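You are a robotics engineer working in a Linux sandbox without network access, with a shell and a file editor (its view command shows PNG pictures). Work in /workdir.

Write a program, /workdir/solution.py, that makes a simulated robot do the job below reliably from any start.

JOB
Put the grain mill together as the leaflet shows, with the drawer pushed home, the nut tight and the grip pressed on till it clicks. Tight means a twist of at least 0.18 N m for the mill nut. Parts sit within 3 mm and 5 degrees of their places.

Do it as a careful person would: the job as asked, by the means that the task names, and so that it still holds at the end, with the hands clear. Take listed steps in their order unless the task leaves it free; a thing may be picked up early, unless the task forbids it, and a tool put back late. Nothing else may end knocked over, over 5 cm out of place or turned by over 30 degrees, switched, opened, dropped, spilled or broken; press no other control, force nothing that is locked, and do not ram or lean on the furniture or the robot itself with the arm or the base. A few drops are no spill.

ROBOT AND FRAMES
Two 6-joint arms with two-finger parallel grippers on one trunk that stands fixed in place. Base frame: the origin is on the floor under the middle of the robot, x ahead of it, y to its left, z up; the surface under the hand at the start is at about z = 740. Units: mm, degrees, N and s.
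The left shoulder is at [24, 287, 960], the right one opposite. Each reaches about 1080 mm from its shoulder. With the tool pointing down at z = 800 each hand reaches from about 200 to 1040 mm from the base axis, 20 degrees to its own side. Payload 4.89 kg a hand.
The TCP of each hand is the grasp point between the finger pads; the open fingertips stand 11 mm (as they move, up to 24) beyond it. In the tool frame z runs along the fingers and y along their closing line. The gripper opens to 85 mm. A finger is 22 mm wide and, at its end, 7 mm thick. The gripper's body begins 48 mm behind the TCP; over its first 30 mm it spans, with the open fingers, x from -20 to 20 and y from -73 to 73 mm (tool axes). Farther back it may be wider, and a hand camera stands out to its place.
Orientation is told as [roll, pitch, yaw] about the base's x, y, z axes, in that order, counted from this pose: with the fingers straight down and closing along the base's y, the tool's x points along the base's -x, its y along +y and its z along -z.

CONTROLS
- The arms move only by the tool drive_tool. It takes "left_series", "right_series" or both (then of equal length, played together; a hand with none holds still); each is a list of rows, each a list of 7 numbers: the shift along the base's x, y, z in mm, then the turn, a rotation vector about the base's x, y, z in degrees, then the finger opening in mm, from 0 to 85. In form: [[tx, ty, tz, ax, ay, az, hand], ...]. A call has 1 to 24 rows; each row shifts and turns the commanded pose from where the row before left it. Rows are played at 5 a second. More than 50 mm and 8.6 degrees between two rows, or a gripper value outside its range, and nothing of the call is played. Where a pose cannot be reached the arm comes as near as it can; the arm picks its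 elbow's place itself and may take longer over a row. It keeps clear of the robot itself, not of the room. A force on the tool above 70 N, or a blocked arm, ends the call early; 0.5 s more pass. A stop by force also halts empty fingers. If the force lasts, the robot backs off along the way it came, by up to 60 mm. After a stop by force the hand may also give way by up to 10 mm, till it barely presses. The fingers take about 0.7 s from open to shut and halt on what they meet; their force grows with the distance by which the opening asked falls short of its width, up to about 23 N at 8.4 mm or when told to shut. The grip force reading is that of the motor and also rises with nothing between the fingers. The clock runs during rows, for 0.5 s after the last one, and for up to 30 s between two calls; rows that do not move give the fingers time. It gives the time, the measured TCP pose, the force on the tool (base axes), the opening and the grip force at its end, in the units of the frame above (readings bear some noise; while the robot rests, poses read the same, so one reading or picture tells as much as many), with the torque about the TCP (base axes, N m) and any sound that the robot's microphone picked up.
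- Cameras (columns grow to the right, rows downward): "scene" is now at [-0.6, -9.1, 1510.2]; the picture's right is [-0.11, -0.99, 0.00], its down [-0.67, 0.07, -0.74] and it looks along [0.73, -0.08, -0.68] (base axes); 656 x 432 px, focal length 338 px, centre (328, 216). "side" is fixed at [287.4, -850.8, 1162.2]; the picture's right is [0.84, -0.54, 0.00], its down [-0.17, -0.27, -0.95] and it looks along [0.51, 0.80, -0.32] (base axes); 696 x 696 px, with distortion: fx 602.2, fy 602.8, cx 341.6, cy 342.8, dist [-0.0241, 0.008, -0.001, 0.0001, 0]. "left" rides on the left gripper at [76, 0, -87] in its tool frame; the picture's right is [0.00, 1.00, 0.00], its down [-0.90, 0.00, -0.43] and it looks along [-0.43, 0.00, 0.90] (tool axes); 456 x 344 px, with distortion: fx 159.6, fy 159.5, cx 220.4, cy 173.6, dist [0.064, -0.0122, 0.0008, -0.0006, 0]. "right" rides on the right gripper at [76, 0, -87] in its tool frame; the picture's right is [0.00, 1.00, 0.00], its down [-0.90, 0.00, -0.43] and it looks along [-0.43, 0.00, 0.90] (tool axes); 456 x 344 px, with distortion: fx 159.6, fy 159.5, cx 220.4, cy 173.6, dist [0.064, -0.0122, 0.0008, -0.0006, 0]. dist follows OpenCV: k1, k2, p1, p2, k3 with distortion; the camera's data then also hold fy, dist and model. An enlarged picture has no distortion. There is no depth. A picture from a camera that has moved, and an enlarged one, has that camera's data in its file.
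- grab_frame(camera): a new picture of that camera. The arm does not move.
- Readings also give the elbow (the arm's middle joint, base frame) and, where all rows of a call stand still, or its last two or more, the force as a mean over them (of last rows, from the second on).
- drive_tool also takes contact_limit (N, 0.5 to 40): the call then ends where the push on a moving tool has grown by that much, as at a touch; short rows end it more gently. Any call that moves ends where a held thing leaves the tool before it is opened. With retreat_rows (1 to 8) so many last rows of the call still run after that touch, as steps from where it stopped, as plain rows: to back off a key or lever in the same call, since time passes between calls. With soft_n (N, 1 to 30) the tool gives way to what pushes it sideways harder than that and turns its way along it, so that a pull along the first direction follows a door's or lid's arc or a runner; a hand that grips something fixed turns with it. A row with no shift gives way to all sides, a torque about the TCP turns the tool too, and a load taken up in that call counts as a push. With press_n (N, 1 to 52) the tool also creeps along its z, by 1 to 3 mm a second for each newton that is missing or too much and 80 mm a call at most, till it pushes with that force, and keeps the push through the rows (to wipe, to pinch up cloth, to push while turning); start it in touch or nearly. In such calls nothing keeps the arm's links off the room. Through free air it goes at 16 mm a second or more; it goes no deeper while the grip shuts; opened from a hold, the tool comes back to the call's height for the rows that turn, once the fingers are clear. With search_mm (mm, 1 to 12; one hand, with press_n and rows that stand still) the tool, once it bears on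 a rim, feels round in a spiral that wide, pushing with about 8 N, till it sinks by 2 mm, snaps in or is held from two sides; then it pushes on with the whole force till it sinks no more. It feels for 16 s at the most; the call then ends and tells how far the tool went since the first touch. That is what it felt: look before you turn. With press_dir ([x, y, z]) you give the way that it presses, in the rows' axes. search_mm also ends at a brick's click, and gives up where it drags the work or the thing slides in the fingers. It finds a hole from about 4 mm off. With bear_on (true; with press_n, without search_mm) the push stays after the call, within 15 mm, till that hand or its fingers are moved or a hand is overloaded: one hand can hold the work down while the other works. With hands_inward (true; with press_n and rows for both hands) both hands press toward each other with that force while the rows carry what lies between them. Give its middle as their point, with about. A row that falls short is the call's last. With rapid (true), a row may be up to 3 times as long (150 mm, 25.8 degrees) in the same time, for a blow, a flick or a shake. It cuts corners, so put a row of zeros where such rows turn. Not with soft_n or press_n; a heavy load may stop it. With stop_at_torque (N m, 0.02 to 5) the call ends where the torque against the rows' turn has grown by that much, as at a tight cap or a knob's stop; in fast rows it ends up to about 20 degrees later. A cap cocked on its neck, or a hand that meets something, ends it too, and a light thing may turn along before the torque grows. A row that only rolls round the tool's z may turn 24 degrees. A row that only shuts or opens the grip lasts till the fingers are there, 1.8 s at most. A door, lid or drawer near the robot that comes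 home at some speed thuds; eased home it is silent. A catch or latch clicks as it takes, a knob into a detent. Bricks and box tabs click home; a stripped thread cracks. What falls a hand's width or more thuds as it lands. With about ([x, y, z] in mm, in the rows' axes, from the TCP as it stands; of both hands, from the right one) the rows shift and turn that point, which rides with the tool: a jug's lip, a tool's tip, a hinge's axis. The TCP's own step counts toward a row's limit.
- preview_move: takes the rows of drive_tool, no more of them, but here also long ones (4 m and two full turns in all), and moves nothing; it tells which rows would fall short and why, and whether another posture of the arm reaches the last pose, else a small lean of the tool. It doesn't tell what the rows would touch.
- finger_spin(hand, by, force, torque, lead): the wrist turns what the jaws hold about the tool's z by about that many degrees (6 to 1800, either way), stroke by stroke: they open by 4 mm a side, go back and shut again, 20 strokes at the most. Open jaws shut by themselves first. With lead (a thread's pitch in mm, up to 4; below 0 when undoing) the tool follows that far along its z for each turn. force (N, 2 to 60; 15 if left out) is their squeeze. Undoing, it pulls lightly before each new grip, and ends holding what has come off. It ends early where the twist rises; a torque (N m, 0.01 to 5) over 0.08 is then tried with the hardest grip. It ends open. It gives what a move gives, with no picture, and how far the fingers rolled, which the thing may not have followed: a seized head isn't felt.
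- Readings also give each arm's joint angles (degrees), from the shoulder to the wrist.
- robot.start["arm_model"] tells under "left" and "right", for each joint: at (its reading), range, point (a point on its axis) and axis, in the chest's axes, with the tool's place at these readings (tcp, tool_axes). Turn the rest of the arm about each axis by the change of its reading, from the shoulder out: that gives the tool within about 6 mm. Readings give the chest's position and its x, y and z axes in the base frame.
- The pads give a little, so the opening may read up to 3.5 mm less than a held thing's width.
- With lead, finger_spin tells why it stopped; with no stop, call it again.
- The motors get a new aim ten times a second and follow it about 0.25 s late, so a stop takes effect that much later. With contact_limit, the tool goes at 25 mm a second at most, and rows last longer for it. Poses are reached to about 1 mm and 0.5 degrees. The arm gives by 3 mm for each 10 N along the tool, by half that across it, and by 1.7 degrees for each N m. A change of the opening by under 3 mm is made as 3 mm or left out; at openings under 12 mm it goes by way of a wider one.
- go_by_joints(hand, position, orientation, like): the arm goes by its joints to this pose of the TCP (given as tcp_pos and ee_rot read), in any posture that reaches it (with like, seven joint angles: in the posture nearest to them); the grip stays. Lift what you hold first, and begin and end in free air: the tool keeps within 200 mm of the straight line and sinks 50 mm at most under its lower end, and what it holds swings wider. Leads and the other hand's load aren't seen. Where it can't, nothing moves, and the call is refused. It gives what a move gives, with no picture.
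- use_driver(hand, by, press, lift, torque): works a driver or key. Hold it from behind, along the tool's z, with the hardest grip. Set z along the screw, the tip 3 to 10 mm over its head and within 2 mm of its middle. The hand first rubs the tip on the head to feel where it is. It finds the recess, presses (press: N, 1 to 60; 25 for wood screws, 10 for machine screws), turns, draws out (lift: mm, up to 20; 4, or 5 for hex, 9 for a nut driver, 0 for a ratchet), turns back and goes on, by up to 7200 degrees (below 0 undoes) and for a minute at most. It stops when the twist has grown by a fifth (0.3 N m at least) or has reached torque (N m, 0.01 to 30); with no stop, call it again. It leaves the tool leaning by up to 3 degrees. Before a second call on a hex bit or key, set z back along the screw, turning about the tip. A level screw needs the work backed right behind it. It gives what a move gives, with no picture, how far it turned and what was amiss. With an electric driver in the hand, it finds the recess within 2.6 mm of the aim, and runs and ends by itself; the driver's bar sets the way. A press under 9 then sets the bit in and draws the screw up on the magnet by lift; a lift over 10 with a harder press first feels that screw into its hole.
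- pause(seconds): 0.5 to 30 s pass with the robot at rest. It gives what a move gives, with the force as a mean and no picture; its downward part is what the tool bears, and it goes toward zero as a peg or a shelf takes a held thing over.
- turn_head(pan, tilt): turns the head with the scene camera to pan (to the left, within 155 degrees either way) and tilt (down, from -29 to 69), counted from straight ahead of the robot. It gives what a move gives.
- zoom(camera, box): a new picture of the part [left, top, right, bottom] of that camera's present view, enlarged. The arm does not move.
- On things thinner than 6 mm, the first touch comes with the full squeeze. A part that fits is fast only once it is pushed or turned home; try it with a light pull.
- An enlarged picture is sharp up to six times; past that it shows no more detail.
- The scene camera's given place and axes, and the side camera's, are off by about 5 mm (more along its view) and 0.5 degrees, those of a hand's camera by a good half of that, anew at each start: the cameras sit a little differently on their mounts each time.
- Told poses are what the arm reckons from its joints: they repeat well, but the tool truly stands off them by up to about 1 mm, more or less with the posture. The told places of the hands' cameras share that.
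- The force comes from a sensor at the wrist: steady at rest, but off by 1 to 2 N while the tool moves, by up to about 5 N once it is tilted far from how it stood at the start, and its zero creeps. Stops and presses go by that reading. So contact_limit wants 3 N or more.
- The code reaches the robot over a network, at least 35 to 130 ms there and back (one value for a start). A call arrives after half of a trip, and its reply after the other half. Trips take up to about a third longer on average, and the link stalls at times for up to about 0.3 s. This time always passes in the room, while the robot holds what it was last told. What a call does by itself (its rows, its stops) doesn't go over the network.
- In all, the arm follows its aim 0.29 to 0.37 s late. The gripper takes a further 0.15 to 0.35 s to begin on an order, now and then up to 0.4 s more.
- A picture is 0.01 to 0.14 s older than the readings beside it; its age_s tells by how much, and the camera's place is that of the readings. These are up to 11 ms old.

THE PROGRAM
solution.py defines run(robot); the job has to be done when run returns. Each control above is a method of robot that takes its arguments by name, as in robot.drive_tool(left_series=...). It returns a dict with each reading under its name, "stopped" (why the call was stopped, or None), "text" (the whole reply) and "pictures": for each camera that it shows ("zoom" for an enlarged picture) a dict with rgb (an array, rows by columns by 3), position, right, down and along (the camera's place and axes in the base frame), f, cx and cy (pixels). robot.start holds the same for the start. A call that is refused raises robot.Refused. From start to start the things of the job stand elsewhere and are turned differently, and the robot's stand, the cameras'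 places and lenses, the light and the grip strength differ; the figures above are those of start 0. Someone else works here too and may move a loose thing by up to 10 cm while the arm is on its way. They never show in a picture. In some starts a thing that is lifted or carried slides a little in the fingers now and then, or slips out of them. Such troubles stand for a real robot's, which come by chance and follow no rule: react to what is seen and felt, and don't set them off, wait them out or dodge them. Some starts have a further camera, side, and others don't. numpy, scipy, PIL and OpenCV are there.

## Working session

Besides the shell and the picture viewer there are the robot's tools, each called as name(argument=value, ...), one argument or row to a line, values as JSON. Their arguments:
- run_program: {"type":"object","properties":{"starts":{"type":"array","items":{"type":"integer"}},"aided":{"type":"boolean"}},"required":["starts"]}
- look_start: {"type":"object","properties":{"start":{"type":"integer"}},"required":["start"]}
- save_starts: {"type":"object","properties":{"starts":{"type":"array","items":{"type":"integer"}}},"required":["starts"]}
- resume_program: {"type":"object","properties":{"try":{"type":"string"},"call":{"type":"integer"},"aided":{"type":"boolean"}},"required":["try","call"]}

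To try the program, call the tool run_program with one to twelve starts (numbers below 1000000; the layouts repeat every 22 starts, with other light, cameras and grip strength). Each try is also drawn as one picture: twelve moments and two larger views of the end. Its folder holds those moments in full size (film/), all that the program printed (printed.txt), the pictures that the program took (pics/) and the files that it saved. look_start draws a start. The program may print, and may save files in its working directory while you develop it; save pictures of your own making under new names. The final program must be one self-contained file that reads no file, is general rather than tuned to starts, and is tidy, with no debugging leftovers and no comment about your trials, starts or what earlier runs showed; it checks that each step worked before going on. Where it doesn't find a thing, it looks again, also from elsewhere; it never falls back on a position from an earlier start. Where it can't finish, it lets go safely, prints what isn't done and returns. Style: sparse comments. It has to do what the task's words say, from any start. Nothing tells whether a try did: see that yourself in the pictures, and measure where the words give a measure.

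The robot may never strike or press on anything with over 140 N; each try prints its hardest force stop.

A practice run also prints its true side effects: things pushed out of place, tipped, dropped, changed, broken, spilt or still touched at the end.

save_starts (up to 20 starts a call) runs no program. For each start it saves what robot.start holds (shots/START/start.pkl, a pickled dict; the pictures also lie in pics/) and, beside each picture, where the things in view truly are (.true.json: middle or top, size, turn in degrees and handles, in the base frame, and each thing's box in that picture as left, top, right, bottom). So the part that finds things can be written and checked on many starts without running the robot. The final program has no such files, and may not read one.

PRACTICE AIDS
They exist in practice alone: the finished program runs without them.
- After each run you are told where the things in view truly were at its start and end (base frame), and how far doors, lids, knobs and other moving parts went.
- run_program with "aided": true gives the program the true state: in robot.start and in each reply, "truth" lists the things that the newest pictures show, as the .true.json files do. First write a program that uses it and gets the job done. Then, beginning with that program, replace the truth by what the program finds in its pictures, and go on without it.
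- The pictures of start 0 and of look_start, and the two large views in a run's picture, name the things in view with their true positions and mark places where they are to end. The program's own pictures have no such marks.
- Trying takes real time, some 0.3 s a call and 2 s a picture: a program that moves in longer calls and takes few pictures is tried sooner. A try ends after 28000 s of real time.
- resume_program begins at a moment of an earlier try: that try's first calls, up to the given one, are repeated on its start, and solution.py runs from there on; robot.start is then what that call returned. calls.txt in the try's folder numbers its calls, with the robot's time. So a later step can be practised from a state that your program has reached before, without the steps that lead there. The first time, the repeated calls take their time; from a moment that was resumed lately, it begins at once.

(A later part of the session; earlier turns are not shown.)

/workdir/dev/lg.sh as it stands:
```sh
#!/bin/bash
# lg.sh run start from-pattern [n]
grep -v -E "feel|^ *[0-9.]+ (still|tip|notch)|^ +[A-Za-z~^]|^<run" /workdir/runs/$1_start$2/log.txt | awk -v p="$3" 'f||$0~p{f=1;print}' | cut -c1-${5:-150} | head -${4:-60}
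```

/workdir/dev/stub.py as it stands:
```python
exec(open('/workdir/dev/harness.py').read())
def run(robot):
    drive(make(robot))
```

```bash
cd /workdir && cat src/e_hand.py && cat src/b_parts.py
```

```text
# ---------------------------------------------------------------- moving and looking

class Setback(Exception):
    """A step did not go as meant; it may be tried again."""


class Hand:
    def __init__(self, cell, side):
        self.cell, self.side = cell, side
        self.arm = Arm(cell.robot.start, side)
        self.opening = min(85.0, float(self.read('grip_width')))
        self.outward = -self.arm.sign
        self.home = shift(420, 540 * self.outward, 1090) @ DOWN
        self.perch = shift(620, 300 * self.outward, 1090) @ DOWN
        self.holds, self.hold, self.held_width = None, None, 0.0
        self.blocked = []

    def read(self, name):
        return np.array(self.cell.reading[f'{self.side}_{name}'], float)

    @property
    def pose(self):
        T = shift(*self.read('tcp_pos'))
        T[:3, :3] = Rotation.from_euler('xyz', self.read('ee_rot'), degrees=True).as_matrix()
        return T @ DOWN

    @property
    def width(self):
        return float(self.read('grip_width'))

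    @property
    def parked(self):
        return distance(self.pose, self.home) < 20

    @property
    def other(self):
        return next(hand for hand in self.cell.hands if hand is not self)

    def rows(self, steps, **options):
        """Plays steps of six numbers; returns why they were cut short, or None."""
        series = [[*map(float, step), float(self.opening)] for step in steps]
        for i in range(0, len(series), 24):
            reply = self.cell.call('drive_tool', **{f'{self.side}_series': series[i:i + 24]}, **options)
            stopped = reply['stopped'] or 'out of reach' * ('out of reach' in reply['text'])
            if self.holds and self.width < (0.5 * self.held_width if 'left the tool' in str(stopped) else 0.5):
                name, self.holds = self.holds, None
                log('LOST', name, (self.pose @ self.hold)[:3, 3].round(0))  # DEV
                self.cell.lose(name, 'slipped out of the fingers', self.pose @ self.hold)
            if stopped:
                return stopped
        return None

    def follow(self, poses, pace=45.0, **options):
        """Goes through the poses in straight pieces of at most `pace` mm a row."""
        steps, here = [], self.pose
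        for T in poses:
            step = np.r_[T[:3, 3] - here[:3, 3], twist_between(here, T)]
            count = int(max(np.linalg.norm(step[:3]) / pace, np.linalg.norm(step[3:]) / min(8.3, pace / 3.5))) + 1
            steps, here = steps + [step / count] * count, T
        return self.rows(steps, **options)

    def slide(self, offset, pace=10.0, **options):
        count = int(np.linalg.norm(offset) / pace) + 1
        return self.rows([np.r_[offset, 0, 0, 0] / count] * count, **options)

    def settle(self, goal):
        """Reaches a nearby pose closely; the joints ignore very small steps, so it comes in by a larger one."""
        aside = self.arm.pose(self.arm.joints(goal) + [0.25, -0.35, -0.2, 0.25, 0.25, 0.25])
        for _ in range(3):
            stopped = self.follow([aside, aside, goal], 25)
            if stopped:
                raise Setback(stopped)
            if distance(self.pose, goal) < 0.3:
                return

    def feel(self, offset, limit, pace=1.0):
        """Slides until something resists; returns whether it did."""
        stopped = self.slide(offset, pace, contact_limit=limit)
        log('feel', np.round(offset, 1), stopped and stopped[:17], self.pose[:3, 3].round(1), self.read('force'), self.width)  # DEV
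        return bool(stopped)

    def sink(self, level, limit=4.0):
        """Goes down to a level, or until it bears twice at one height; returns how far above the level it is."""
        caught = np.inf
        for _ in range(25):
            left = self.pose[2, 3] - level
            quick = left > 16 and caught > left + 4
            if not self.feel(UP * -(left - 10 if quick else min(left, 16)), 8 if quick else limit, 4 if quick else 1):
                if not quick and left <= 16:
                    break
                continue
            left = self.pose[2, 3] - level
            if caught - left < 1:
                break
            caught = left
            self.slide(UP * 2.5)
        return self.pose[2, 3] - level

    def set_fingers(self, opening):
        self.opening = float(np.clip(opening, 0, 85))
        self.rows([np.zeros(6)])

    def withdraw(self, opening, back=45.0):
        self.set_fingers(opening)
        self.slide(self.pose[:3, 2] * -back, 15)

    def reaches(self, poses, relief, slack=0.0):
        """Which poses the arm can take with its links clear of the table's things and of the robot itself."""
        q, give = self.arm.joints(poses), min(slack, 0)
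        balls, other = np.nan_to_num(self.arm.balls(q)), self.other.arm
        wrist = balls[..., 7::2, :]
        apart = least_distance(wrist, other.balls(other.joints(self.other.home))[7::2]) > 2 * BALL + 40
        apart &= least_distance(wrist, other.shoulder[None]) > 275 + 5 * give
        apart &= least_distance(balls[..., 6:8, :], placed(poses, HAND_CORNERS)) > 73 + give
        apart &= (np.hypot(balls[..., 7:, 0], balls[..., 7:, 1]) > 300 + 20 * give).all(-1)
        for blocked in self.blocked:
            apart &= np.abs(q - blocked).max(-1) > 6 + give
        return (self.arm.slack(q) > slack) & (relief.ball_room(balls) > 8) & apart

    def strain(self, poses, relief, openings):
        """How awkward each pose is, with the fingers at these openings; infinite where it can't be taken."""
        cramped = np.maximum(14 - self.arm.slack(self.arm.joints(poses)), 0) / 7
        cost = np.where(self.reaches(poses, relief, 1), cramped, np.inf)
        able = np.flatnonzero(np.isfinite(cost))
        room = np.full(len(able), 20.0)
        for gripper in map(Gripper.at, openings):
            room = np.minimum(room, relief.room(placed(poses[able], gripper.points[gripper.is_finger]), 0))
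            room = np.minimum(room, relief.room(placed(poses[able], gripper.points[~gripper.is_finger]), 0.5))
        cost[able] += np.interp(room, [0, 2, 5, 10, 20], [1e9, 3, 1.2, 0.4, 0])
        return np.where(cost < 1e8, cost, np.inf)

    def sweep(self, start, end, pace):
        """Poses along the straight way in joint space, one row apart."""
        start, end = self.arm.joints(start), self.arm.joints(end)
        T = self.arm.pose(np.linspace(start, end, 25))
        moved = np.linalg.norm(np.diff(T[:, :3, 3], axis=0), axis=1)
        turned = np.array([np.linalg.norm(twist_between(a, b)) for a, b in zip(T, T[1:])])
        effort = np.r_[0, np.cumsum(np.maximum(moved / pace, turned / min(8.3, pace / 3.5)) + 1e-6)] * 1.04
        share = np.interp(np.linspace(0, effort[-1], int(effort[-1]) + 2), effort, np.linspace(0, 1, 25))
        return self.arm.pose(start + share[1:, None] * (end - start))

    def body(self):
        """Points on the hand and on what it holds, in the tool's frame."""
        points = Gripper.at(self.width).points
        return np.vstack([points, apply(self.hold, SHAPES[self.holds].cloud)]) if self.holds else points

    def route(self, goal, relief, pace):
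        """A clear way to the goal: out of the clutter, across, and in again."""
        points = self.body()

        def clear(poses, margin):
            return self.reaches(poses, relief, -3).all() and relief.room(placed(poses, points)).min() >= margin

        def exits(T):
            inward = unit((self.arm.shoulder - T[:3, 3]) * [1, 1, 0])
            least = min(relief.room(apply(T, points)), 5)
            for rise, slant in [(0, 0), *itertools.product((25, 50, 90, 140, 200, 270), (0, 0.4, 1.0, -0.7))]:
                way = np.array([shift(*(UP + slant * inward) * h) @ T for h in np.linspace(0, rise, rise // 20 + 1)])
                if clear(way[-1:], 10) and (rise == 0 or clear(way[1:], least)):
                    yield rise * (1 + abs(slant)), way[-1]

        pairs = sorted(itertools.product(exits(self.pose), exits(goal)), key=lambda pair: pair[0][0] + pair[1][0])
        for margin, via in itertools.product((20, 10), ([], [self.perch])):
            for (_, first), (_, last) in pairs[:60]:
                stops = [first, *via, last]
                way = np.concatenate([self.sweep(a, b, pace) for a, b in zip(stops, stops[1:])])
                if clear(way, 10) and (len(way) < 4 or clear(way[1:-2], margin)):
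                    return [first, first, *way, last, goal]
        raise Setback('no clear way for the arm')

    def low_route(self, goal, relief):
        """A way that keeps a load just above what it passes and well over the table; None if there is none."""
        start, points, least, best = self.pose, self.body(), np.inf, None
        straight = np.array([start, *self.sweep(start, goal, 11)])
        bow = np.outer(np.sin(np.linspace(0, np.pi, len(straight))), np.cross(UP, (goal - start)[:3, 3]))
        for bend in (0, -0.15, 0.15, -0.3, 0.3, -0.5, 0.5):
            way = straight.copy()
            way[:, :3, 3] += bend * bow
            way[1:-1, 2, 3] = min(start[2, 3], goal[2, 3])
            way[:, 2, 3] += np.maximum(relief.rise_needed(placed(way, points)), 0)
            able = [self.reaches(shift(z=rise) @ way, relief, -3) for rise in range(0, 200, 20)]
            way[:, 2, 3] += 20 * np.argmax(able, 0)
            ramps = 30 * np.maximum(np.abs(np.subtract.outer(range(len(way)), range(len(way)))) - 2, 0)
            way[:, 2, 3] = (grey_closing(way[:, 2, 3], 9) - ramps).max(1)
            overhang = np.maximum(self.cell.front + 110 - (way @ self.hold)[:, 0, 3], 0)
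            cost = (way[:, 2, 3] - TABLE + 3 * overhang).sum() * (1 + 2 * bend ** 2)
            if cost < least and self.reaches(way, relief, -3).all():
                least, best = cost, [way[0], *way[:-1:2], way[-1], way[-1], goal]
        return best

    def travel(self, goal):
        """Goes to a goal by a clear way; if the arm doesn't get through, it backs out and shuns that goal."""
        if not self.other.parked and goal is not self.home:
            self.other.travel(self.other.home)
        pace, relief, start = 30.0 if self.holds else 45.0, self.cell.relief(), self.pose
        way = self.holds and self.low_route(goal, relief) or self.route(goal, relief, pace)
        stopped = self.follow(way, pace)
        if stopped or distance(self.pose, goal) > 8:
            log('BLOCKED', stopped, self.arm.joints(self.pose).round(), self.arm.joints(goal).round(), self.read('force'))  # DEV
            if goal is not self.home:
                self.blocked.append(self.arm.joints(goal))
                passed = np.argmin([np.linalg.norm(T - self.pose) for T in way])
                self.follow([*way[:passed][::-1], start], pace)
            raise Setback('the arm did not get through')

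    def park(self):
        """Frees the fingers, rises out of the clutter and goes home."""
        if self.opening < 3:
            self.withdraw(self.width + 14)
        if not self.parked:
            self.slide(UP * max(960 - self.pose[2, 3], 0), 20)
            try:
                self.travel(self.home)
            except Setback:
                self.slide(UP * max(1060 - self.pose[2, 3], 0), 20)
                self.cell.call('go_by_joints', hand=self.side, position=self.home[:3, 3].tolist(),
                               orientation=[0, 0, 0], like=np.insert(self.arm.joints(self.home), 2, 0).tolist())

    def view(self, box):
        reply = self.cell.robot.zoom(camera=self.side, box=[float(b) for b in box])
        return View(reply['pictures']['zoom'], self.side, self.cell.mounts, self.blockers(self.pose))

    def blockers(self, pose):
        load = [(SHAPES[self.holds], pose @ self.hold)] if self.holds else []
        return [(Gripper.at(self.width).shape, pose)] + load

    def sees(self, pose, points, things, slack=8.0):
        """Which of the points the camera would see from a pose."""
        eye = pose @ CAMERA
        q = apply(inverse(eye), points)
        return (np.abs(q[:, :2]) < q[:, 2:] * [1.1, 0.85]).all(1) & ~hidden(eye, q, things + self.blockers(pose), slack)

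    def view_of(self, points, border=12.0):
        """A list with an enlarged picture of the points; empty if they are out of sight."""
        lens = self.cell.robot.start['pictures'][self.side]
        size = np.array(lens['rgb'].shape[1::-1], float)
        q = apply(inverse(self.pose @ CAMERA @ self.cell.mounts[self.side]), points)
        q = q[q[:, 2] > 15]
        if not len(q):
            return []
        xy = q[:, :2] / q[:, 2:]
        r2 = np.minimum((xy ** 2).sum(1, keepdims=True), 3.0)
        k1, k2 = lens.get('dist', (0, 0))[:2]
        uv = [lens['cx'], lens['cy']] + lens['f'] * xy * (1 + k1 * r2 + k2 * r2 ** 2)
        low, high = np.clip(uv.min(0), 0, size), np.clip(uv.max(0), 0, size)
        if (high - low).min() <= 0:
            return []
        half = size * np.clip((((high - low) / 2 + border * lens['f'] / np.median(q[:, 2])) / size).max(), 1 / 12, 0.5)
        middle = np.clip((low + high) / 2, half, size - half)
        return [self.view([*np.maximum(middle - half, 0), *np.minimum(middle + half, size)])]

    def tiles(self):
        height, width = self.cell.robot.start['pictures'][self.side]['rgb'].shape[:2]
        return [self.view([x * width, y * height, (x + 0.35) * width, (y + 0.35) * height])
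                for y in (0.02, 0.32) for x in (0.16, 0.46)]
# ---------------------------------------------------------------- the things on the table (mm)

TABLE = 740.0
BOARD = 8.0
SHAFT_TOP = 203.0
CRANK_THROW = 85.0


def housing_shape():
    s = Shape().prism(rounded_square(84.7, 18), 0, 13.5, 'iron')
    s.wall([(-54.7, -49.3), (-43.3, -49.3), (-43.3, 48), (43.3, 48), (43.3, -49.3), (54.7, -49.3), (54.7, 60),
            (-54.7, 60)], 13.5, 70, 'wood', (True, False))
    s.box(-58.6, 58.6, -51, 62.6, 70, 80.8, 'wood')
    s.lathe([(33.4, 80.8), (33.4, 83.8), (0, 83.8)], 'steel', 48).box(-25.8, 25.8, -1.9, 1.9, 83.8, 87.6, 'steel')
    return s.lathe([(3.9, 83.8), (3.9, SHAFT_TOP - 1.1), (2.8, SHAFT_TOP), (0, SHAFT_TOP)], 'steel', 16).done(2.5)


def drawer_shape():
    s = Shape().box(-51.6, 51.6, -7.6, 0, 0, 52.4, 'wood').box(-39, 39, 89.3, 93.5, 0, 49.8, 'wood')
    s.prism([(37.3, 0), (42.1, 0), (42.1, 91), (39.5, 93.5), (37.3, 93.5)], 0, 51.7, 'wood')
    s.prism([(-37.3, 93.5), (-39.5, 93.5), (-42.1, 91), (-42.1, 0), (-37.3, 0)], 0, 51.7, 'wood')
    s.box(-37.3, 37.3, 0, 89.3, 0, 4, 'wood', (False, False))
    s.at(shift(z=27.8) @ turn('x', 90))
    return s.lathe([(4.5, 7.6), (4.5, 15.2), (8.5, 17), (8.5, 27), (0, 27)], 'brass', 20).done(2.5)


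def bed_shape():
    return Shape().lathe([(4.4, 0), (29, 0), (29, 20), (4.4, 20), (4.4, 0)], 'granite', 48).done()


def hex_shape():
    s = Shape().wall(hexagon(17.1, 30), 75.5, 83, 'steel')
    for a, b in zip(hexagon(17.1, 30), hexagon(17.1, 90)):
        s.face([(*np.multiply(a, 0.46), 83), (*a, 83), (*b, 83), (*np.multiply(b, 0.46), 83)], 'steel')
    return s


def runner_shape():
    s = hex_shape().lathe([(4.5, 0), (29, 0), (29, 19.6), (11.8, 19.6), (11.8, 74.3), (10.8, 75.5), (8, 75.5)],
                          ['granite'] * 3 + ['steel'] * 3, 48)
    return s.lathe([(5.2, 83.02), (4.5, 83.02), (4.5, 0), (5.2, -0.02)], 'dark', 20).done()


def hopper_shape():
    profile = [(34.5, 0), (38.1, 0), (38.1, 46.2), (26.4, 53.2), (52.7, 76), (52.7, 92), (53.2, 92.1), (53.2, 94.3),
               (49, 94.3), (49, 76.2), (18.9, 52.2), (18.9, 48), (34.5, 42), (34.5, 0)]
    return Shape().lathe(profile, ['cream'] * 6 + ['iron'] * 2 + ['cream'] * 5, 48).done(2.5)


def crank_shape():
    hub = arc(0, 0, 16.6, 44, 141, 9)
    side = arc(CRANK_THROW, 0, 11.1, 0, 131, 9) + hub + [(-29.7, 10.5)]
    outline = side + [(x, -y) for x, y in side[:0:-1]]
    s = Shape().wall(outline, 0, 7.8, 'iron').wall(hexagon(17.5, 30)[::-1], 0, 7.8, 'iron')
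    pieces = [arc(CRANK_THROW, 0, 11.1, 0, 345, 24), [(8.8, -11.6), (78, -8.4), (78, 8.4), (8.8, 11.6)],
              rectangle(-30, -8.8, -10.5, 10.5)]
    for a in (30, 90, 210, 270):
        pieces.append(arc(0, 0, 10.1, a + 60, a, 2) + arc(0, 0, 16.6, a, a + 60, 5))
    for piece in pieces:
        s.face([(*p, 7.8) for p in piece], 'iron').face([(*p, 0) for p in piece[::-1]], 'iron')
    s.at(shift(-47.8)).lathe([(0, 0), (20.8, 0), (20.8, 10.2), (0, 10.2)], 'iron')
    return s.at(shift(CRANK_THROW)).lathe([(3.6, 7.8), (3.6, 28.8), (2.6, 29.8), (0, 29.8)], 'steel', 16).done()


def washer_shape():
    return Shape().lathe([(4.25, 0), (12.8, 0), (12.8, 3.8), (4.25, 3.8), (4.25, 0)], 'steel').done()


def nut_shape():
    profile = [(4.2, 0), (9.1, 0), (9.1, 3.2), (14.8, 5.5), (14.8, 14.8), (14.2, 16), (4.2, 16), (4.2, 0)]
    return Shape().lathe(profile, 'brass').done()


def grip_shape():
    profile = [(0, 20), (3.9, 20), (3.9, 0), (8.5, 0), (10.2, 9.7), (14, 22.7), (15.1, 30.9), (12.1, 38.4), (0, 41.5)]
    return Shape().lathe(profile, 'wood').done()


def rests_shape():
    s = Shape()
    for x, y, half_x, half_y in ((29, 84.5, 4.5, 24.5), (-88, 84.5, 4.5, 24.5), (69.5, 0, 4, 15)):
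        s.box(x - half_x, x + half_x, y - half_y, y + half_y, BOARD, 2 * BOARD, 'board')
    return s.done()


def leaflet_shape():
    s = Shape().box(-210, 210, -96, 96.5, 0, 5, 'paper', (False, False)).at(shift(0, -99, 6) @ turn('x', -30.6))
    for z in range(0, 300, 10):
        s.face([(x, 0, h) for x, h in rectangle(-210, 210, z, z + 10)], 'paper')
    s.face([(x, -0.1, z) for x, z in rectangle(87, 154.5, 10.5, 79)], 'iron')
    lines = [((-203, 96), (203, 96)), ((-203, 183), (203, 183)), ((-101.5, 9), (-101.5, 183)), ((49, 9), (49, 96))]
    for corners in (rectangle(-210, 210, 0, 300), rectangle(87, 154.5, 10.5, 79)):
        lines += zip(corners, corners[1:] + corners[:1])
    front = np.array([0.0, -1.0, 0.0])
    for a, b in lines:
        s.edge((a[0], 0, a[1]), (b[0], 0, b[1]), front, front)
    return s.done(6)


SHAPES = {'housing': housing_shape(), 'drawer': drawer_shape(), 'bed stone': bed_shape(), 'runner': runner_shape(),
          'hopper': hopper_shape(), 'crank': crank_shape(), 'washer': washer_shape(), 'nut': nut_shape(),
          'grip': grip_shape(), 'rests': rests_shape(), 'leaflet': leaflet_shape(),
          'board': Shape().box(-120, 120, -130, 130, 0, BOARD, 'board').done(4)}
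ROUND = ('bed stone', 'hopper', 'washer', 'nut', 'grip')
# The ways in which each part can rest on a level floor, the usual one first.
ATTITUDES = {name: [turn('y', tilt) for tilt in tilts] for name, tilts in
             {'bed stone': (0, 90, 180), 'runner': (0, 90, 107), 'hopper': (0, 79, 180), 'crank': (0, 187.4),
              'washer': (0, 90), 'nut': (0, 44, 90, 180), 'grip': (78, 0, 180), 'drawer': (0, 180)}.items()}
ATTITUDES['drawer'] += [turn('y', 90) @ turn('z', -6), turn('y', -90) @ turn('z', 6), turn('x', -90)]
ATTITUDES['crank'] += [turn('y', 4.2) @ turn('x', side) for side in (90, -90)]
HEX = hex_shape().done(0.7)
TUBE = hex_shape().lathe([(11.8, 50), (11.8, 74.3), (10.8, 75.5), (8, 75.5)], 'steel', 48).done(1.5)
SHAFT_TIP = Shape().at(shift(z=SHAFT_TOP)).lathe([(3.9, -14), (3.9, -1.1), (2.8, 0), (0, 0)], 'steel', 32).done(0.7)
PIN_TIP = Shape().at(shift(CRANK_THROW)).lathe([(3.6, 8), (3.6, 28.3), (2.4, 29.9), (0, 29.9)], 'steel', 32).done(0.7)
```

```bash
cd /workdir && cat dev/harness.py && cat src/cc_find.py | sed -n 150,328p
```

```text
exec(open('/workdir/dev/env.py').read())
TRUTH={}; STATE={'n':0,'cell':None}
np.set_printoptions(suppress=True,precision=2,linewidth=200)
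def log(*a):
    c=STATE['cell']; t=c.reading['time_s'] if c else 0
    with open('log.txt','a') as f: print(f'{t:6.1f}',*a,file=f)
def dump_view(v):
    return dict(pic=dict(rgb=v.rgb,f=v.f,cx=v.centre[0]-PIXEL_SHIFT,cy=v.centre[1]-PIXEL_SHIFT,position=v.told[:3,3],right=v.told[:3,0],down=v.told[:3,1],along=v.told[:3,2]),hand=v.camera,pose=v.blockers[0][1],w=[k for k,g in Gripper.made.items() if g.shape is v.blockers[0][0]][0],
      load=[([k for k,s in SHAPES.items() if s is b[0]][0],b[1]) for b in v.blockers[1:]],mount=v.mounts[v.camera])
def snap(tag,views,items):
    STATE['n']+=1; f=f"snap_{STATE['n']:03d}_{tag.replace(' ','_')}"; c=STATE['cell']
    if not views: return
    ims=[cv2.resize(overlay(v,items),(456,344)) for v in views]; k=min(len(ims),4); ims+=[ims[0]*0]*(-len(ims)%k)
    cv2.imwrite(f+'.jpg',np.vstack([np.hstack(ims[i:i+k]) for i in range(0,len(ims),k)])[...,::-1],[cv2.IMWRITE_JPEG_QUALITY,92])
    pickle.dump(dict(views=[dump_view(v) for v in views],poses=dict(c.poses),fit=[T for _,T in items],truth=dict(TRUTH)),open(f+'.pkl','wb'))
def err(name,T):
    n=name.split(':')[0]; tr=[t for k,t in TRUTH.items() if TRUE.get(k)==n]
    if T is None or not tr: return ''
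    P=apply(T,SHAPES[n].tris.reshape(-1,3)); m=apply(T,SHAPES[n].middle); t=min(tr,key=lambda t:np.linalg.norm(t['centre']-m))
    return f"ERR{(m-t['centre']).round(1)} yaw{wrap(heading(T[:3,0])-t['yaw']):.1f} t{t['tilt']}"
class Spy:
    def __init__(s,robot): s.r=robot; s.start=robot.start; s.Refused=robot.Refused; s.n=0; s.see(robot.start)
    def see(s,r):
        for t in r.get('truth',[]): TRUTH[t['name']]=t
    def __getattr__(s,name):
        def f(**k):
            s.n+=1; r=getattr(s.r,name)(**k); s.see(r)
            if name not in('zoom','grab_frame'):
                with open('replies.txt','a') as o: print(s.n,name,{a:b for a,b in k.items() if 'series' not in a},r['text'].replace('\n','; ')[:1500],file=o)
            return r
        return f
def save_state(c,tag):
    c.call('pause',seconds=0.5)
    if tag=='setback': tag+=str(c.robot.n)
    pickle.dump(dict(poses=c.poses,fitted=c.fitted,mounts=c.mounts,unexplored=c.unexplored,truth=TRUTH,n=c.robot.n,start={k:c.robot.start[k] for k in('arm_model','chest position','pictures')},
      hands=[(h.opening,h.holds,h.hold,h.held_width) for h in c.hands],extra={k:v for k,v in c.__dict__.items() if k not in('robot','reading','hands','mounts','poses','fitted','unexplored','rounds','devviews','troubles')}),open(f'state_{tag}.pkl','wb'))
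    log("STATE",tag,c.robot.n)
def make(robot,state=None):
    spy=Spy(robot)
    if state:
        S=pickle.load(open(state,'rb')); spy.start={**robot.start,**S['start']}; spy.n=S['n']
    c=Assembler(spy); c.reading=robot.start; STATE['cell']=c
    if state:
        c.poses,c.fitted,c.unexplored=S['poses'],S['fitted'],S['unexplored']; c.mounts.update(S['mounts']); TRUTH.update(S['truth']); c.__dict__.update(S['extra']); c.lost={k:v if isinstance(v,list) else [v] for k,v in c.lost.items()}
        for h,v in zip(c.hands,S['hands']): h.opening,h.holds,h.hold,h.held_width=v
    return c

def drive(c,first=None):
    import traceback
    try:
        if first is None: c.assemble()
        else:
            if callable(first): first(c)
            c.fit_rest(['washer','nut'])
        c.clear_hands(); log('DONE'); print('DONE',c.reading['time_s'])
    except Exception as e:
        log(traceback.format_exc()); print('FAILED',repr(e)); save_state(c,'fail')


def inject(c,names,seed=0):
    """drops each named part once on its way to the mill"""
    rng=np.random.default_rng(seed+int(abs(c.hands[0].pose[0,3])*10)); todo={n:rng.choice([0,0,0,1,2]) for n in names}; plain=Hand.travel
    def travel(self,goal):
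        n=self.holds
        if n in todo and goal[2,3]>TABLE+(60 if n=='drawer' else 170):
            if todo[n]: todo[n]-=1
            else:
                del todo[n]
                if not self.other.parked: self.other.travel(self.other.home)
                way=self.route(goal,c.relief(),30); k=rng.integers(len(way)//3,len(way)+1); self.follow(way[:max(k,1)],30)
                at=self.pose@self.hold; self.holds=None; self.set_fingers(self.width+16); c.call('pause',seconds=2)
                log('INJECT',n,at[:3,3].round(),'mill',c.poses['housing'][:3,3].round()); c.lose(n,'was dropped on purpose',at)
        return plain(self,goal)
    Hand.travel=travel
    return c


def rebuild(c, mill, fitted, lost, near):
    c.unexplored=None
    c.poses['housing']=mill; c.fitted=list(fitted)
    for n in fitted: c.poses[n]=mill@SEATS[n]
    for h in c.hands:
        h.set_fingers(85)
    c.clear_hands()
    for h in c.hands[::-1]: c.calibrate(h)
    for n in fitted: c.poses[n]=c.poses['housing']@SEATS[n]
    c.take_stock(c.scan(),[n for n in SOUGHT if n not in fitted and n!=lost])
    c.lost[lost]=[np.array(near,float)]; c.unsure.add(lost)
    save_state(c,'rebuilt')
    c.survey()
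def restart(robot,k):
    S=pickle.load(open(f'/workdir/shots/{k}/start.pkl','rb'))
    robot.start={**S,**robot.start,'pictures':S['pictures']}
    return make(robot)
# anchor, the turns to try, and the anchor.
Look = namedtuple('Look', 'paint height reach turns anchor')
ON_FLOOR = (4, 4, 0.05, 0.02, 0.02, 4)
LOOKS = {'board': Look('board', 8, 40, range(0, 180, 4), (0, 0, 0)),
         'housing': Look('wood', 80, 40, range(0, 360, 6), (0, 0, 0)),
         'leaflet': Look('iron', 45, 20, range(-120, -59, 2), (121, -76, 0)),
         'hopper': Look('cream', 70, 20, [0], (0, 0, 47)),
         'drawer': Look('wood', 30, 15, range(0, 360, 6), (0, 45, 26)),
         'runner': Look('granite', 24, 12, [0, 20, 40], (0, 0, 10)),
         'bed stone': Look('granite', 24, 6, [0], (0, 0, 10)),
         'crank': Look('iron', 20, 6, range(0, 360, 5), (-48, 0, 5)),
         'nut': Look('brass', 20, 6, [0], (0, 0, 8)),
         'grip': Look('wood', 24, 6, range(0, 360, 20), (0, 0, 25)),
         'washer': Look('steel', 16, 6, [0], (0, 0, 2))}


def turns_for(name, attitude, step):
    return [0] if name in ROUND and abs(attitude[2, 2]) > 0.99 else range(0, 360, step)


def judge(shape, pose, overviews, others, spread):
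    """Fits a guess to the overviews; returns how well paint and edges agree, and the pose."""
    pose, share = fit(shape, pose, overviews, spread, (3.5, 2.2, 1.4), others)
    right, seen = sum(o.paint_shown(shape, pose, others) for o in overviews)
    return np.sqrt(right / (seen + 0.02)) * share, pose


def screened(overviews, others, paint):
    for o in overviews:
        o.screen([(shape, pose) for shape, pose in others if shape.high[2] > 2 * BOARD], paint)


def agreement(shape, rest, places, overviews):
    """How well the paint and how well the edges agree, with the shape at each of the places."""
    chunks = np.array_split(places, len(places) // 1500 + 1)
    right, seen, found, edges = np.hstack([sum(o.tally(shape, rest, c) for o in overviews) for c in chunks])
    return np.sqrt(right / (seen + 0.1)), found / (edges + 0.1)


def best_guesses(shape, rests, places, overviews, keep):
    """Those pairs of a turn and a place that agree best with the overviews and differ from each other."""
    table = np.array([np.prod(agreement(shape, rest, places, overviews), 0) for rest in rests])
    guesses = []
    for k in np.argsort(-table, axis=None)[:3000]:
        guess = shift(*places[k % len(places)]) @ rests[k // len(places)]
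        if not any(alike(guess, T, 7, 45) for T in guesses):
            guesses.append(guess)
            if len(guesses) == keep:
                break
    return guesses


def search(name, overviews, others, allowed, lie=0):
    """The pose of a thing that agrees best with the overviews, and how well. `others` bear it or hide it; `lie`
    picks one of its attitudes."""
    shape, look, attitude = SHAPES[name], LOOKS[name], ATTITUDES.get(name, [np.eye(4)])[lie]
    if lie:
        look = look._replace(reach=look.reach + 10, turns=turns_for(name, attitude, 8))
    step = 3.0 if shape.radius < 40 else 6.0 if name == 'board' else 4.0
    screened(overviews, others, look.paint)
    cells = np.vstack([o.spots(look.paint, TABLE + look.height, step, shape.radius) for o in overviews])
    if not len(cells):
        return 0.0, None
    pad = int(look.reach / step)
    grid = np.zeros(np.ptp(cells, axis=0) + 2 * pad + 1, np.uint8)
    grid[tuple((cells - cells.min(0) + pad).T)] = 1
    cells = np.argwhere(Relief.widened(grid, pad)) + cells.min(0) - pad
    floor, loose = Relief(others), name in ATTITUDES
    places = np.c_[cells * step, floor.under(cells * step)]
    if loose:
        overhanging = np.c_[cells * step, floor.wide[-1][floor.cells(places)]]
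        places = np.unique(np.vstack([places, overhanging]).round(1), axis=0)
    places = places[(places[:, 2] < TABLE + 3 * BOARD) & allowed(places)]
    if not len(places):
        return 0.0, None
    rests = [turn('z', a) @ resting(shape, attitude @ inverse(shift(*look.anchor))) for a in look.turns]
    if len(places) * len(rests) > 30000 and np.ptp(look.turns) > 90:
        rough = np.max([agreement(shape, rest, places, overviews)[0] for rest in rests[::len(rests) // 8]], 0)
        places = places[np.argsort(-rough)[:900]]
    guesses = best_guesses(shape, rests, places, overviews, 20)
    if loose:
        guesses = [T for T in guesses if not floor.buries(apply(T, shape.cloud))] or guesses
    score, pose = best_of(judge(shape, T, overviews, others, ON_FLOOR) for T in guesses[:6])
    if loose:
        for start in (pose, shift(z=5) @ pose):
            askew, other = judge(shape, start, overviews, others, (4, 4, 2, 3, 3, 4))
            if askew > 1.12 * score:
                score, pose = askew / 1.12, other
    return score, pose


def likeliest(name, overviews, others, allowed, guesses):
    """Fits guesses that may lie any way up; returns the best one that is at a possible place, and its score."""
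    shape, anchor = SHAPES[name], [LOOKS[name].anchor]
    results = [judge(shape, T, overviews, others, (4, 4, 4, 5, 5, 5)) for T in guesses]
    return best_of((score * (apply(T, shape.cloud)[:, 2].min() > TABLE - 6) * allowed(apply(T, anchor))[0], T)
                   for score, T in results)


def rummage(name, overviews, others, allowed, near):
    """Like `search`, for a part near a point that may lie any way up, also on or against other things."""
    shape, look, rng = SHAPES[name], LOOKS[name], np.random.default_rng(0)
    screened(overviews, others, look.paint)
    grid = np.moveaxis(np.mgrid[-220:221:4, -220:221:4, 2:210:4], 0, -1).reshape(-1, 3) + (*near[:2], TABLE)
    grid = grid[allowed(grid)]
    shown, seen, size = 0, 0, min(shape.radius, 20 if name == 'crank' else 50)
    for o in overviews:
        at = o.index(o.pixels(o.local(grid)))
        paint = blurred(o.paints[list(PAINTS).index(look.paint)] * (o.cover < np.inf) * (o.blank < size), size / 2.5)
        shown, seen = shown + paint[at] * (grid[:, 2] > o.cover[at]), seen + (grid[:, 2] > o.cover[at])
    grid, places = grid[np.argsort(-shown / (seen + 1))[:20000]], []
    while len(grid) and len(places) < 60:
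        places.append(grid[0])
        grid = grid[np.linalg.norm(grid - grid[0], axis=1) > size / 2]
    places = np.array(places)
    overviews = sorted(overviews, key=lambda o: -o.within(o.pixels(o.local(places))).sum())[:5]
    spins = Rotation.random(300 if name in (*ROUND, 'runner') else 2500, 0).as_rotvec(degrees=True)
    rests = [nudged(np.eye(4), np.r_[0, 0, 0, spin]) @ inverse(shift(*look.anchor)) for spin in spins]
    guesses = best_guesses(shape, rests, places, overviews, 24)
    cube = np.array([*itertools.product((-1, 0, 1), repeat=3)])
    for scale, keep in ((1, 16), (0.7, 12), (0.45, 8), (0.3, 6)):
        for k, T in enumerate(guesses):
            middle, spins = apply(T, shape.middle), np.vstack([np.zeros(3), rng.normal(0, 9 * scale, (20, 3))])
            rests = [shift(*-middle) @ nudged(T, np.r_[0, 0, 0, spin], middle) for spin in spins]
            guesses[k] = best_guesses(shape, rests, middle + cube * scale * (2 + size / 6), overviews, 1)[0]
        guesses = sorted(guesses, key=lambda T: -np.prod(agreement(shape, T, np.zeros((1, 3)), overviews)))[:keep]
    return likeliest(name, overviews, others, allowed, guesses)


def rolled(name, overviews, others, allowed, pose):
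    """Like `search`, for a long part whose line is known: it may be rolled about it, slid along it or reversed."""
    shape, line = SHAPES[name], shift(SHAPES[name].middle[0], 0, LOOKS[name].anchor[2])
    middle, along = (pose @ line)[:3, 3], pose[:3, 0]
    rests = [turn('z', yaw) @ shift(*-middle) @ pose @ line @ turn('z', end) @ turn('x', roll) @ inverse(line)
             for yaw, end, roll in itertools.product((-3, 0, 3), (0, 180), range(0, 360, 15))]
    offsets = np.array([*itertools.product(range(-48, 49, 6), (-5, 0, 5), range(-12, 13, 6))])
    places = middle + offsets @ np.array([along, unit(np.cross(UP, along)), UP])
    screened(overviews, others, LOOKS[name].paint)
    return likeliest(name, overviews, others, allowed, best_guesses(shape, rests, places, overviews, 8))


def shade(view, points):
    uv = view.pixels(view.local(points)).astype(np.float32)
    return np.log(cv2.remap(view.tone.mean(2), uv.reshape(len(uv), -1, 2), None, cv2.INTER_LINEAR,
                            borderMode=cv2.BORDER_REPLICATE)).reshape(uv.shape[:-1])


def furrows_aligned(pose, views):
    """The bed stone's pose, turned so that its furrows match (they repeat every 30 degrees), and their contrast."""
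    def lines(*offsets):
        line = [(x, y, 20) for x in np.linspace(9, 24, 12) for y in offsets]
        return np.concatenate([apply(turn('z', a), line) for a in range(0, 360, 30)])

    poses = np.array([pose @ turn('z', a) for a in np.arange(-15, 15, 0.5)])
    lands, furrows = placed(poses, lines(3.6, 6.1)), placed(poses, lines(4.5, 5.2))
    contrast = sum(shade(view, lands).mean(1) - shade(view, furrows).mean(1) for view in views)
    return poses[np.argmax(contrast)], contrast.max() / len(views)


def notch_evidence(pose, view, others):
    """For each of the six ways the slot may run: how much darker its mouth is than the stone, and how well it shows."""
    def wall(places):
        return np.array([(np.sqrt(29.1 ** 2 - y ** 2), y, z) for y, z in places])

    inside = wall(itertools.product(np.linspace(-2.7, 2.7, 7), (1.6, 2.3, 3, 3.7)))
    around_it = wall([*itertools.product((-5, -4.4, 4.4, 5), (1.5, 2.5, 3.5, 4.5)),
                      *itertools.product(np.linspace(-4, 4, 9), (5.6, 6.2))])
    in_front = others + view.blockers
    dark, shown = np.zeros(6), np.zeros(6)
    for k in range(12):
        T = pose @ turn('z', 30 * k)
        q = view.local(apply(T, around_it))
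        facing = unit(view.pose[:3, 3] - apply(T, (29, 0, 2))) @ T[:3, 0]
        if facing > 0.3 and view.within(view.pixels(q)).all() and not hidden(view.pose, q, in_front).any():
            tries = np.array([T @ turn('z', a) @ shift(z=z) for a in (-1.2, 0, 1.2) for z in (-0.6, 0, 0.6)])
            stone = np.percentile(shade(view, placed(tries, around_it)), 25, 1)
            mouth = np.percentile(shade(view, placed(tries, inside)), 75, 1)
            dark[k % 6], shown[k % 6] = (stone - mouth).max(), facing
    return dark, shown
```

```bash
cd /workdir && cp dev/stub.py solution.py
```

```text
(no output)
```

run_program(
  starts=[87],
  aided=true,
)

```text
start 87: the program ran to its end; ended at 1145 s after 584 calls; force stops 0; side effects: none; picture: runs/069_start87/film.png
truly, at the start (base frame, mm): mill housing middle [662.0, -13.0, 841.0], turned -86.0 degrees; bed stone middle [532.0, 137.0, 758.0], turned -76.0 degrees; runner stone middle [580.0, 280.0, 790.0], turned -90.0 degrees; hopper middle [688.0, 197.0, 795.0], turned 108.0 degrees; crank middle [763.0, -209.0, 771.0], turned 73.0 degrees; thrust washer middle [655.0, -330.0, 758.0], turned -90.0 degrees; flour drawer middle [603.0, -215.0, 774.0], turned -90.0 degrees; crank grip middle [713.0, -329.0, 761.0], turned 6.0 degrees; mill nut middle [505.0, -286.0, 748.0], turned 22.0 degrees; crank board middle [655.0, -260.0, 748.0], turned -90.0 degrees; stone board middle [655.0, 220.0, 744.0], turned -90.0 degrees
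truly, at the end (base frame, mm): mill housing middle [625.0, -12.0, 841.0], turned -87.0 degrees; bed stone middle [625.0, -12.0, 834.0], turned -87.0 degrees; runner stone middle [625.0, -12.0, 886.0], turned -87.0 degrees; hopper middle [625.0, -12.0, 868.0], turned 101.0 degrees; crank middle [626.0, -25.0, 935.0], turned -87.0 degrees; thrust washer middle [625.0, -13.0, 929.0], turned -48.0 degrees; flour drawer middle [608.0, -13.0, 780.0], turned -87.0 degrees; crank grip middle [629.0, -97.0, 948.0], turned 58.0 degrees; mill nut middle [625.0, -12.0, 939.0], turned -136.0 degrees
truly, parts that move: light switch rocker turns from -7 (shut) to 7 (open) degrees: -7 at the start, -7 to -7 on the way, -7 at the end
Setback: the bed stone slipped out of the fingers.
Setback: the crank cannot be placed from this grasp.
DONE 1145.4
```

```bash
cd /workdir && cp dev/solution_067.py solution.py && bash dev/lg.sh 069 87 "before_crank" 150 170
```

```text
 624.7 STATE before_crank 348
 624.7 plan crank Way 3.5 right (array([-0., -0., -1.]), array([ 0., -0., 16.]), 0.0)
 635.4 refit crank 0.76 0.76 0.9
 635.4 study crank 0.76 0.8 moved [0.8 0.7 0.1] tilt 0.0 ERR[-0.2 -0.4  0. ] yaw-0.4 t0
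 637.7 refit crank 0.74 0.74 0.6
 637.7 study crank 0.74 0.77 moved [0.6 0.3 0.1] tilt 0.0 ERR[-0.4 -0.8  0. ] yaw-0.4 t0
 637.7 plan crank Way 3.0 right (array([-0.,  0., -1.]), array([ 0., -0., 16.]), 0.0)
 649.0 closed crank 30.4 36.8 [-0.1  0.   2.2] [ 0.6  0.6 -0.8]
 650.9 lifted 30.4 [-0.3  0.2 -2.7] [-0.05 -0.04  0.  ]
 650.9 load crank 0.77 [ 0.34 -0.9  -1.45] [ 1.  -0.3  0.2] ERR[-0.2 -0.6  1.3] yaw-0.7 t0
 650.9 SETBACK the crank cannot be placed from this grasp
 652.0 STATE setback363 363
 667.0 put down crank [ 471.6  -453.35  752.11] askew 10 tool [-0.03 -0.17 -0.98] [ 0.4 -0.2 -4.4]
 690.9 find crank 0.62 ERR[-1.9 -2.2 -4.1] yaw-0.1 t3
 709.5 refit crank 0.84 0.73 2.6
 709.5 study crank 0.84 0.86 moved [ 1.   1.9 -3.3] tilt 2.6 ERR[-0.9 -0.3  1.4] yaw0.3 t3
 713.6 refit crank 0.83 0.6 3.1
 713.6 study crank 0.83 0.89 moved [ 1.3  1.9 -3.8] tilt 3.1 ERR[-0.6 -0.3  0.8] yaw0.3 t3
 713.6 plan crank Way 3.3 right (array([ 0.02,  0.05, -1.  ]), array([ 0.,  0., 24.]), 2.0)
 718.8 refit crank 0.79 0.69 2.7
 718.8 study crank 0.79 0.84 moved [-0.5  0.2  0.5] tilt 2.7 ERR[-1.2 -0.1  1.3] yaw0.3 t3
 720.9 refit crank 0.78 0.67 2.7
 720.9 study crank 0.78 0.84 moved [-0.4  0.2  0.4] tilt 2.7 ERR[-1.1 -0.2  1.2] yaw0.3 t3
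 720.9 plan crank Way 3.2 right (array([ 0.03,  0.04, -1.  ]), array([ 0.,  0., 24.]), 2.0)
 730.7 closed crank 30.8 37.0 [-0.6 -0.1  0. ] [-0.5 -0.   0.1]
 732.6 lifted 30.8 [-0.3 -0.3 -2.5] [ 0.01 -0.02 -0.02]
 732.6 load crank 0.84 [ 0.7   0.34 -0.53] [ 0.4 -1.1  1.2] ERR[-1.6  0.3  1.7] yaw-0.2 t3
 744.5 mill housing 0.85 [ 0.9  1.1 -1.9] 0.1 ERR[-0.2 -0.4  1.7] yaw0.4 t0
 744.5 hex 0.75 -0.4 ERR[-0.8 -0.5  1.2] yaw-120.2 t0
 746.8 load crank 0.74 [-2.27 -0.69 -0.21] [ 0.3 -0.3 -0.1] ERR[-0.8 -0.3  1.7] yaw0.1 t1
 758.4 bears crank [ 0.3 -0.1  0.6] [-0.4 -0.2 -2.3]
 765.5 mill housing 0.89 [0.4 0.6 0.6] -0.1 ERR[-0.4 -0.3  2.2] yaw0.3 t0
 765.5 confirm crank 0.74 [-0.  -0.5 -0.5] 0.5 0.2 ERR[-1.  -1.1  1.3] yaw-0.1 t0
 767.0 STATE before_washer 440
 767.0 plan washer Way 2.6 right (array([ 0., -0., -1.]), array([ 0.,  0., 17.]), 0.0)
 773.1 refit washer 0.86 0.86 0.9
 773.1 study washer 0.86 0.91 moved [ 0.  -0.1  0. ] tilt 0.0 ERR[-1.  -1.1 -0. ] yaw90.2 t0
 775.4 refit washer 0.83 0.83 1.4
 775.4 study washer 0.83 0.86 moved [0.1 0.3 0. ] tilt 0.0 ERR[-0.9 -0.7 -0. ] yaw90.2 t0
 775.4 plan washer Way 2.4 right (array([ 0., -0., -1.]), array([ 0.,  0., 17.]), 0.0)
 787.0 closed washer 24.7 36.8 [-0.2 -0.2  2.1] [ 0.   0.4 -0.9]
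 788.9 lifted 24.7 [-0.1 -0.6 -0.7] [0.09 0.02 0.  ]
 788.9 load washer 0.78 [-0.55 -0.39 -0.51] [ 0.4  0.3 -0. ] ERR[-0.7 -0.8  0.7] yaw89.0 t1
 798.9 mill housing 0.81 [-0.8 -1.   0. ] 0.0 ERR[-1.2 -1.2  2.2] yaw0.3 t0
 801.7 load washer 0.77 [ 0.03  0.69 -0.26] [ 0.3 -0.2 -0. ] ERR[-0.2 -0.4  1.3] yaw89.3 t0
 811.4 bears washer [ 0.5 -0.3  7.1] [-0.4 -0.3  0.5]
 818.5 mill housing 0.86 [ 0.  -0.3  0.5] 0.0 ERR[-1.2 -1.3  2.4] yaw0.4 t0
 818.5 confirm washer 0.92 [-0.  -0.3 -1.7] 0.4 0.0 ERR[-0.9 -0.5  0.3] yaw79.4 t0
 819.8 STATE before_nut 479
 819.8 plan nut Way 2.2 right (array([-0., -0., -1.]), array([ 0.,  0., 31.]), 1.0)
 824.3 refit nut 0.84 0.84 0.2
 824.3 study nut 0.84 0.9 moved [ 1.  -0.1 -0. ] tilt 0.0 ERR[-0.8 -1.2  0. ] yaw-22.0 t0
 826.9 refit nut 0.84 0.84 0.5
 826.9 study nut 0.84 0.9 moved [ 1.2  0.5 -0. ] tilt 0.0 ERR[-0.5 -0.7  0. ] yaw-21.8 t0
 826.9 plan nut Way 2.2 right (array([-0.,  0., -1.]), array([ 0.,  0., 31.]), 1.0)
 837.1 closed nut 30.0 36.4 [-0.1 -0.1  0. ] [-0.5 -0.3 -0.8]
 839.0 lifted 30.0 [ 0.  -0.3 -1. ] [ 0.05  0.03 -0.02]
 839.0 load nut 0.84 [ 0.21  0.22 -1.59] [ 0.1  0.7 -0. ] ERR[-1.3 -0.7  1.7] yaw-21.9 t0
 849.2 mill housing 0.9 [ 0.6  0.8 -0.1] 0.0 ERR[-0.6 -0.5  2.3] yaw0.4 t0
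 851.9 load nut 0.88 [-0.97 -1.19 -0.04] [-0.3  0.1  0. ] ERR[-1.1  0.2  1.6] yaw-35.7 t1
 859.0 bears nut [-0.2  0.3  7.9] [ 0.  -1.1  0.7]
 911.5 spun None 720.0 [ 1.1  0.7 35.1] [ -0.5  -0.5 -85.9]
 964.8 spun None 720.0 [ 1.6  0.3 32.7] [ -1.   -0.4 -85.6]
1016.9 spun None 720.0 [ 1.7  0.4 30.3] [ -1.7  -0.3 -85.9]
1041.0 spun the twist at the wrist rose to the torque asked for 41.0 [ 1.6  0.1 30.1] [ 0.1  1.7 27.8]
1041.0 spun the twist at the wrist rose to the torque asked for 41.0 [ 1.6  0.1 30.1] [ 0.1  1.7 27.8]
1050.8 twists [ 0.   -0.08  0.14  0.25  0.26  0.3 ]
1056.8 mill housing 0.88 [-0.5 -0.4  0. ] 0.0 ERR[-1.3 -1.1  2. ] yaw0.4 t0
1056.8 confirm nut 0.84 [-0.3 -0.1 -0.8] 0.4 -0.0 ERR[-1.2 -0.8  1.7] yaw49.4 t0
1061.5 mill crank 0.8 [-0.1  0.8 -0.7] -0.4 ERR[-1.6 -1.1  0.9] yaw-0.4 t0
1062.7 STATE before_grip 532
1062.7 plan grip Way 1.1 right (array([ 0.4 ,  0.07, -0.91]), array([-23.,   0.,  28.]), 0.3)
1067.9 refit grip 0.91 0.91 78.2
1067.9 study grip 0.91 0.92 moved [ 0.5 -0.1 -0. ] tilt 78.0 ERR[-0.8 -0.9  0.9] yaw-129.0 t78
1070.2 refit grip 0.89 0.88 78.3
1070.2 study grip 0.88 0.93 moved [ 0.4  0.1 -0. ] tilt 78.0 ERR[-0.9 -0.7  0.9] yaw-129.3 t78
1070.2 plan grip Way 1.1 right (array([ 0.4 ,  0.07, -0.91]), array([-23.,   0.,  28.]), 0.3)
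1081.0 closed grip 29.3 36.4 [-1.5  0.6  2.1] [-1.1  0.   0.5]
1082.9 lifted 28.9 [-1.1  1.  -0.7] [-0.1  -0.15 -0.06]
1082.9 load grip 0.89 [-1.11  0.24  0.24] [-0.4 -0.  -0.5] ERR[-1.1 -0.7  1.1] yaw-137.4 t77
1093.5 mill crank 0.7 [-0.3  1.  -0.3] 0.4 ERR[-1.8 -0.1  0.6] yaw0.0 t0
1095.8 load grip 0.86 [-0.28  1.   -1.02] [0.5 3.6 0.6] ERR[-1.1  0.6 -0.2] yaw-165.9 t5
1106.8 bears grip [0.7 0.5 0.7] [ 1.2 -1.1  0.7]
1125.8 press 10 [ 0.4 -0.4 -1.2] [0.6 0.  7.9] 
1128.5 press 14 [ 0.6  0.1 -1.4] [-0.3 -1.1 13.9] 
1131.2 HEARD snap
1131.2 press 18 [ 0.5 -0.6 -2.5] [-1.3 -2.2 18.3] snap
1140.3 mill housing 0.77 [ 0.4  0.4 -1. ] -0.0 ERR[-0.9 -0.7  1. ] yaw0.4 t0
1140.3 confirm grip 0.89 [-0.1 -1.  -0.3] 1.0 0.0 ERR[-1.1 -0.3  1.2] yaw-145.0 t0
1145.4 DONE
```

```bash
cd /workdir && ls runs/068_start87/pics | grep png | awk -F_ '{print $1}' | tr '\n' ' ' | fold -w 200 | tail -6; cat dev/mont.py 2>/dev/null || cat mont.py; ls runs/068_start87/pics | sed -n 395,420p
```

```text
384 385 388 389 390 391 393 394 395 396 399 400 401 402 404 405 406 407 410 411 412 413 415 416 417 418 422 425 429 431 440 448 449 450 451 453 454 455 456 459 460 461 462 464 465 466 467 470 471 472 
473 475 476 477 478 481 482 483 484 486 487 488 489 493 495 498 500 504 505 506 507 509 510 511 512 515 516 517 518 521 522 523 524 526 527 528 529 531 532 533 534 537 538 539 540 542 543 544 545 550 
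552 556 557 558 559 561 562 563 564 567 568 569 570 572 573 574 575 578 579 580 581 583 584 585 586 589 590 591 592 594 595 596 597 602 603 604 605 607 608 609 610 613 614 615 616 618 619 620 621 623 
624 625 626 628 629 630 631 634 635 636 637 639 640 641 642 646 648 651 653 657 658 659 660 662 663 664 665 668 669 670 671 673 674 675 676 678 680 681 682 684 685 686 687 690 691 692 693 695 696 697 
698 702 707 708 709 710 712 713 714 715 718 719 720 721 723 724 725 726 728 729 730 731 733 734 735 736 739 740 741 742 744 745 746 747 752 753 754 755 757 758 759 760 763 764 765 766 768 769 770 771 
773 774 775 776 778 779 780 781 784 785 786 787 789 790 791 792 796 798 801 803 import sys
from PIL import Image, ImageDraw
def mont(files,out,cols=3,w=456,labels=None):
    ims=[Image.open(f).convert('RGB') if isinstance(f,str) else Image.fromarray(f) for f in files]
    ims=[im.resize((w,int(im.size[1]*w/im.size[0])),Image.LANCZOS) for im in ims]
    rows=[ims[i:i+cols] for i in range(0,len(ims),cols)]
    H=sum(max(im.size[1] for im in r) for r in rows)
    M=Image.new('RGB',(w*min(cols,len(ims)),H)); y=0;k=0
    d=ImageDraw.Draw(M)
    for r in rows:
        for i,im in enumerate(r):
            M.paste(im,(i*w,y)); f=files[k]
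            d.text((i*w+2,y+2),labels[k] if labels else (f.split('/')[-1][:-4] if isinstance(f,str) else str(k)),fill=(255,255,0)); k+=1
        y+=max(im.size[1] for im in r)
    M.save(out)
if __name__=='__main__':
    mont(sys.argv[4:],sys.argv[1],int(sys.argv[2]),int(sys.argv[3]))
470_zoom.json
470_zoom.png
471_zoom.json
471_zoom.png
472_zoom.json
472_zoom.png
473_zoom.json
473_zoom.png
475_zoom.json
475_zoom.png
476_zoom.json
476_zoom.png
477_zoom.json
477_zoom.png
478_zoom.json
478_zoom.png
481_zoom.json
481_zoom.png
482_zoom.json
482_zoom.png
483_zoom.json
483_zoom.png
484_zoom.json
484_zoom.png
486_zoom.json
486_zoom.png
```

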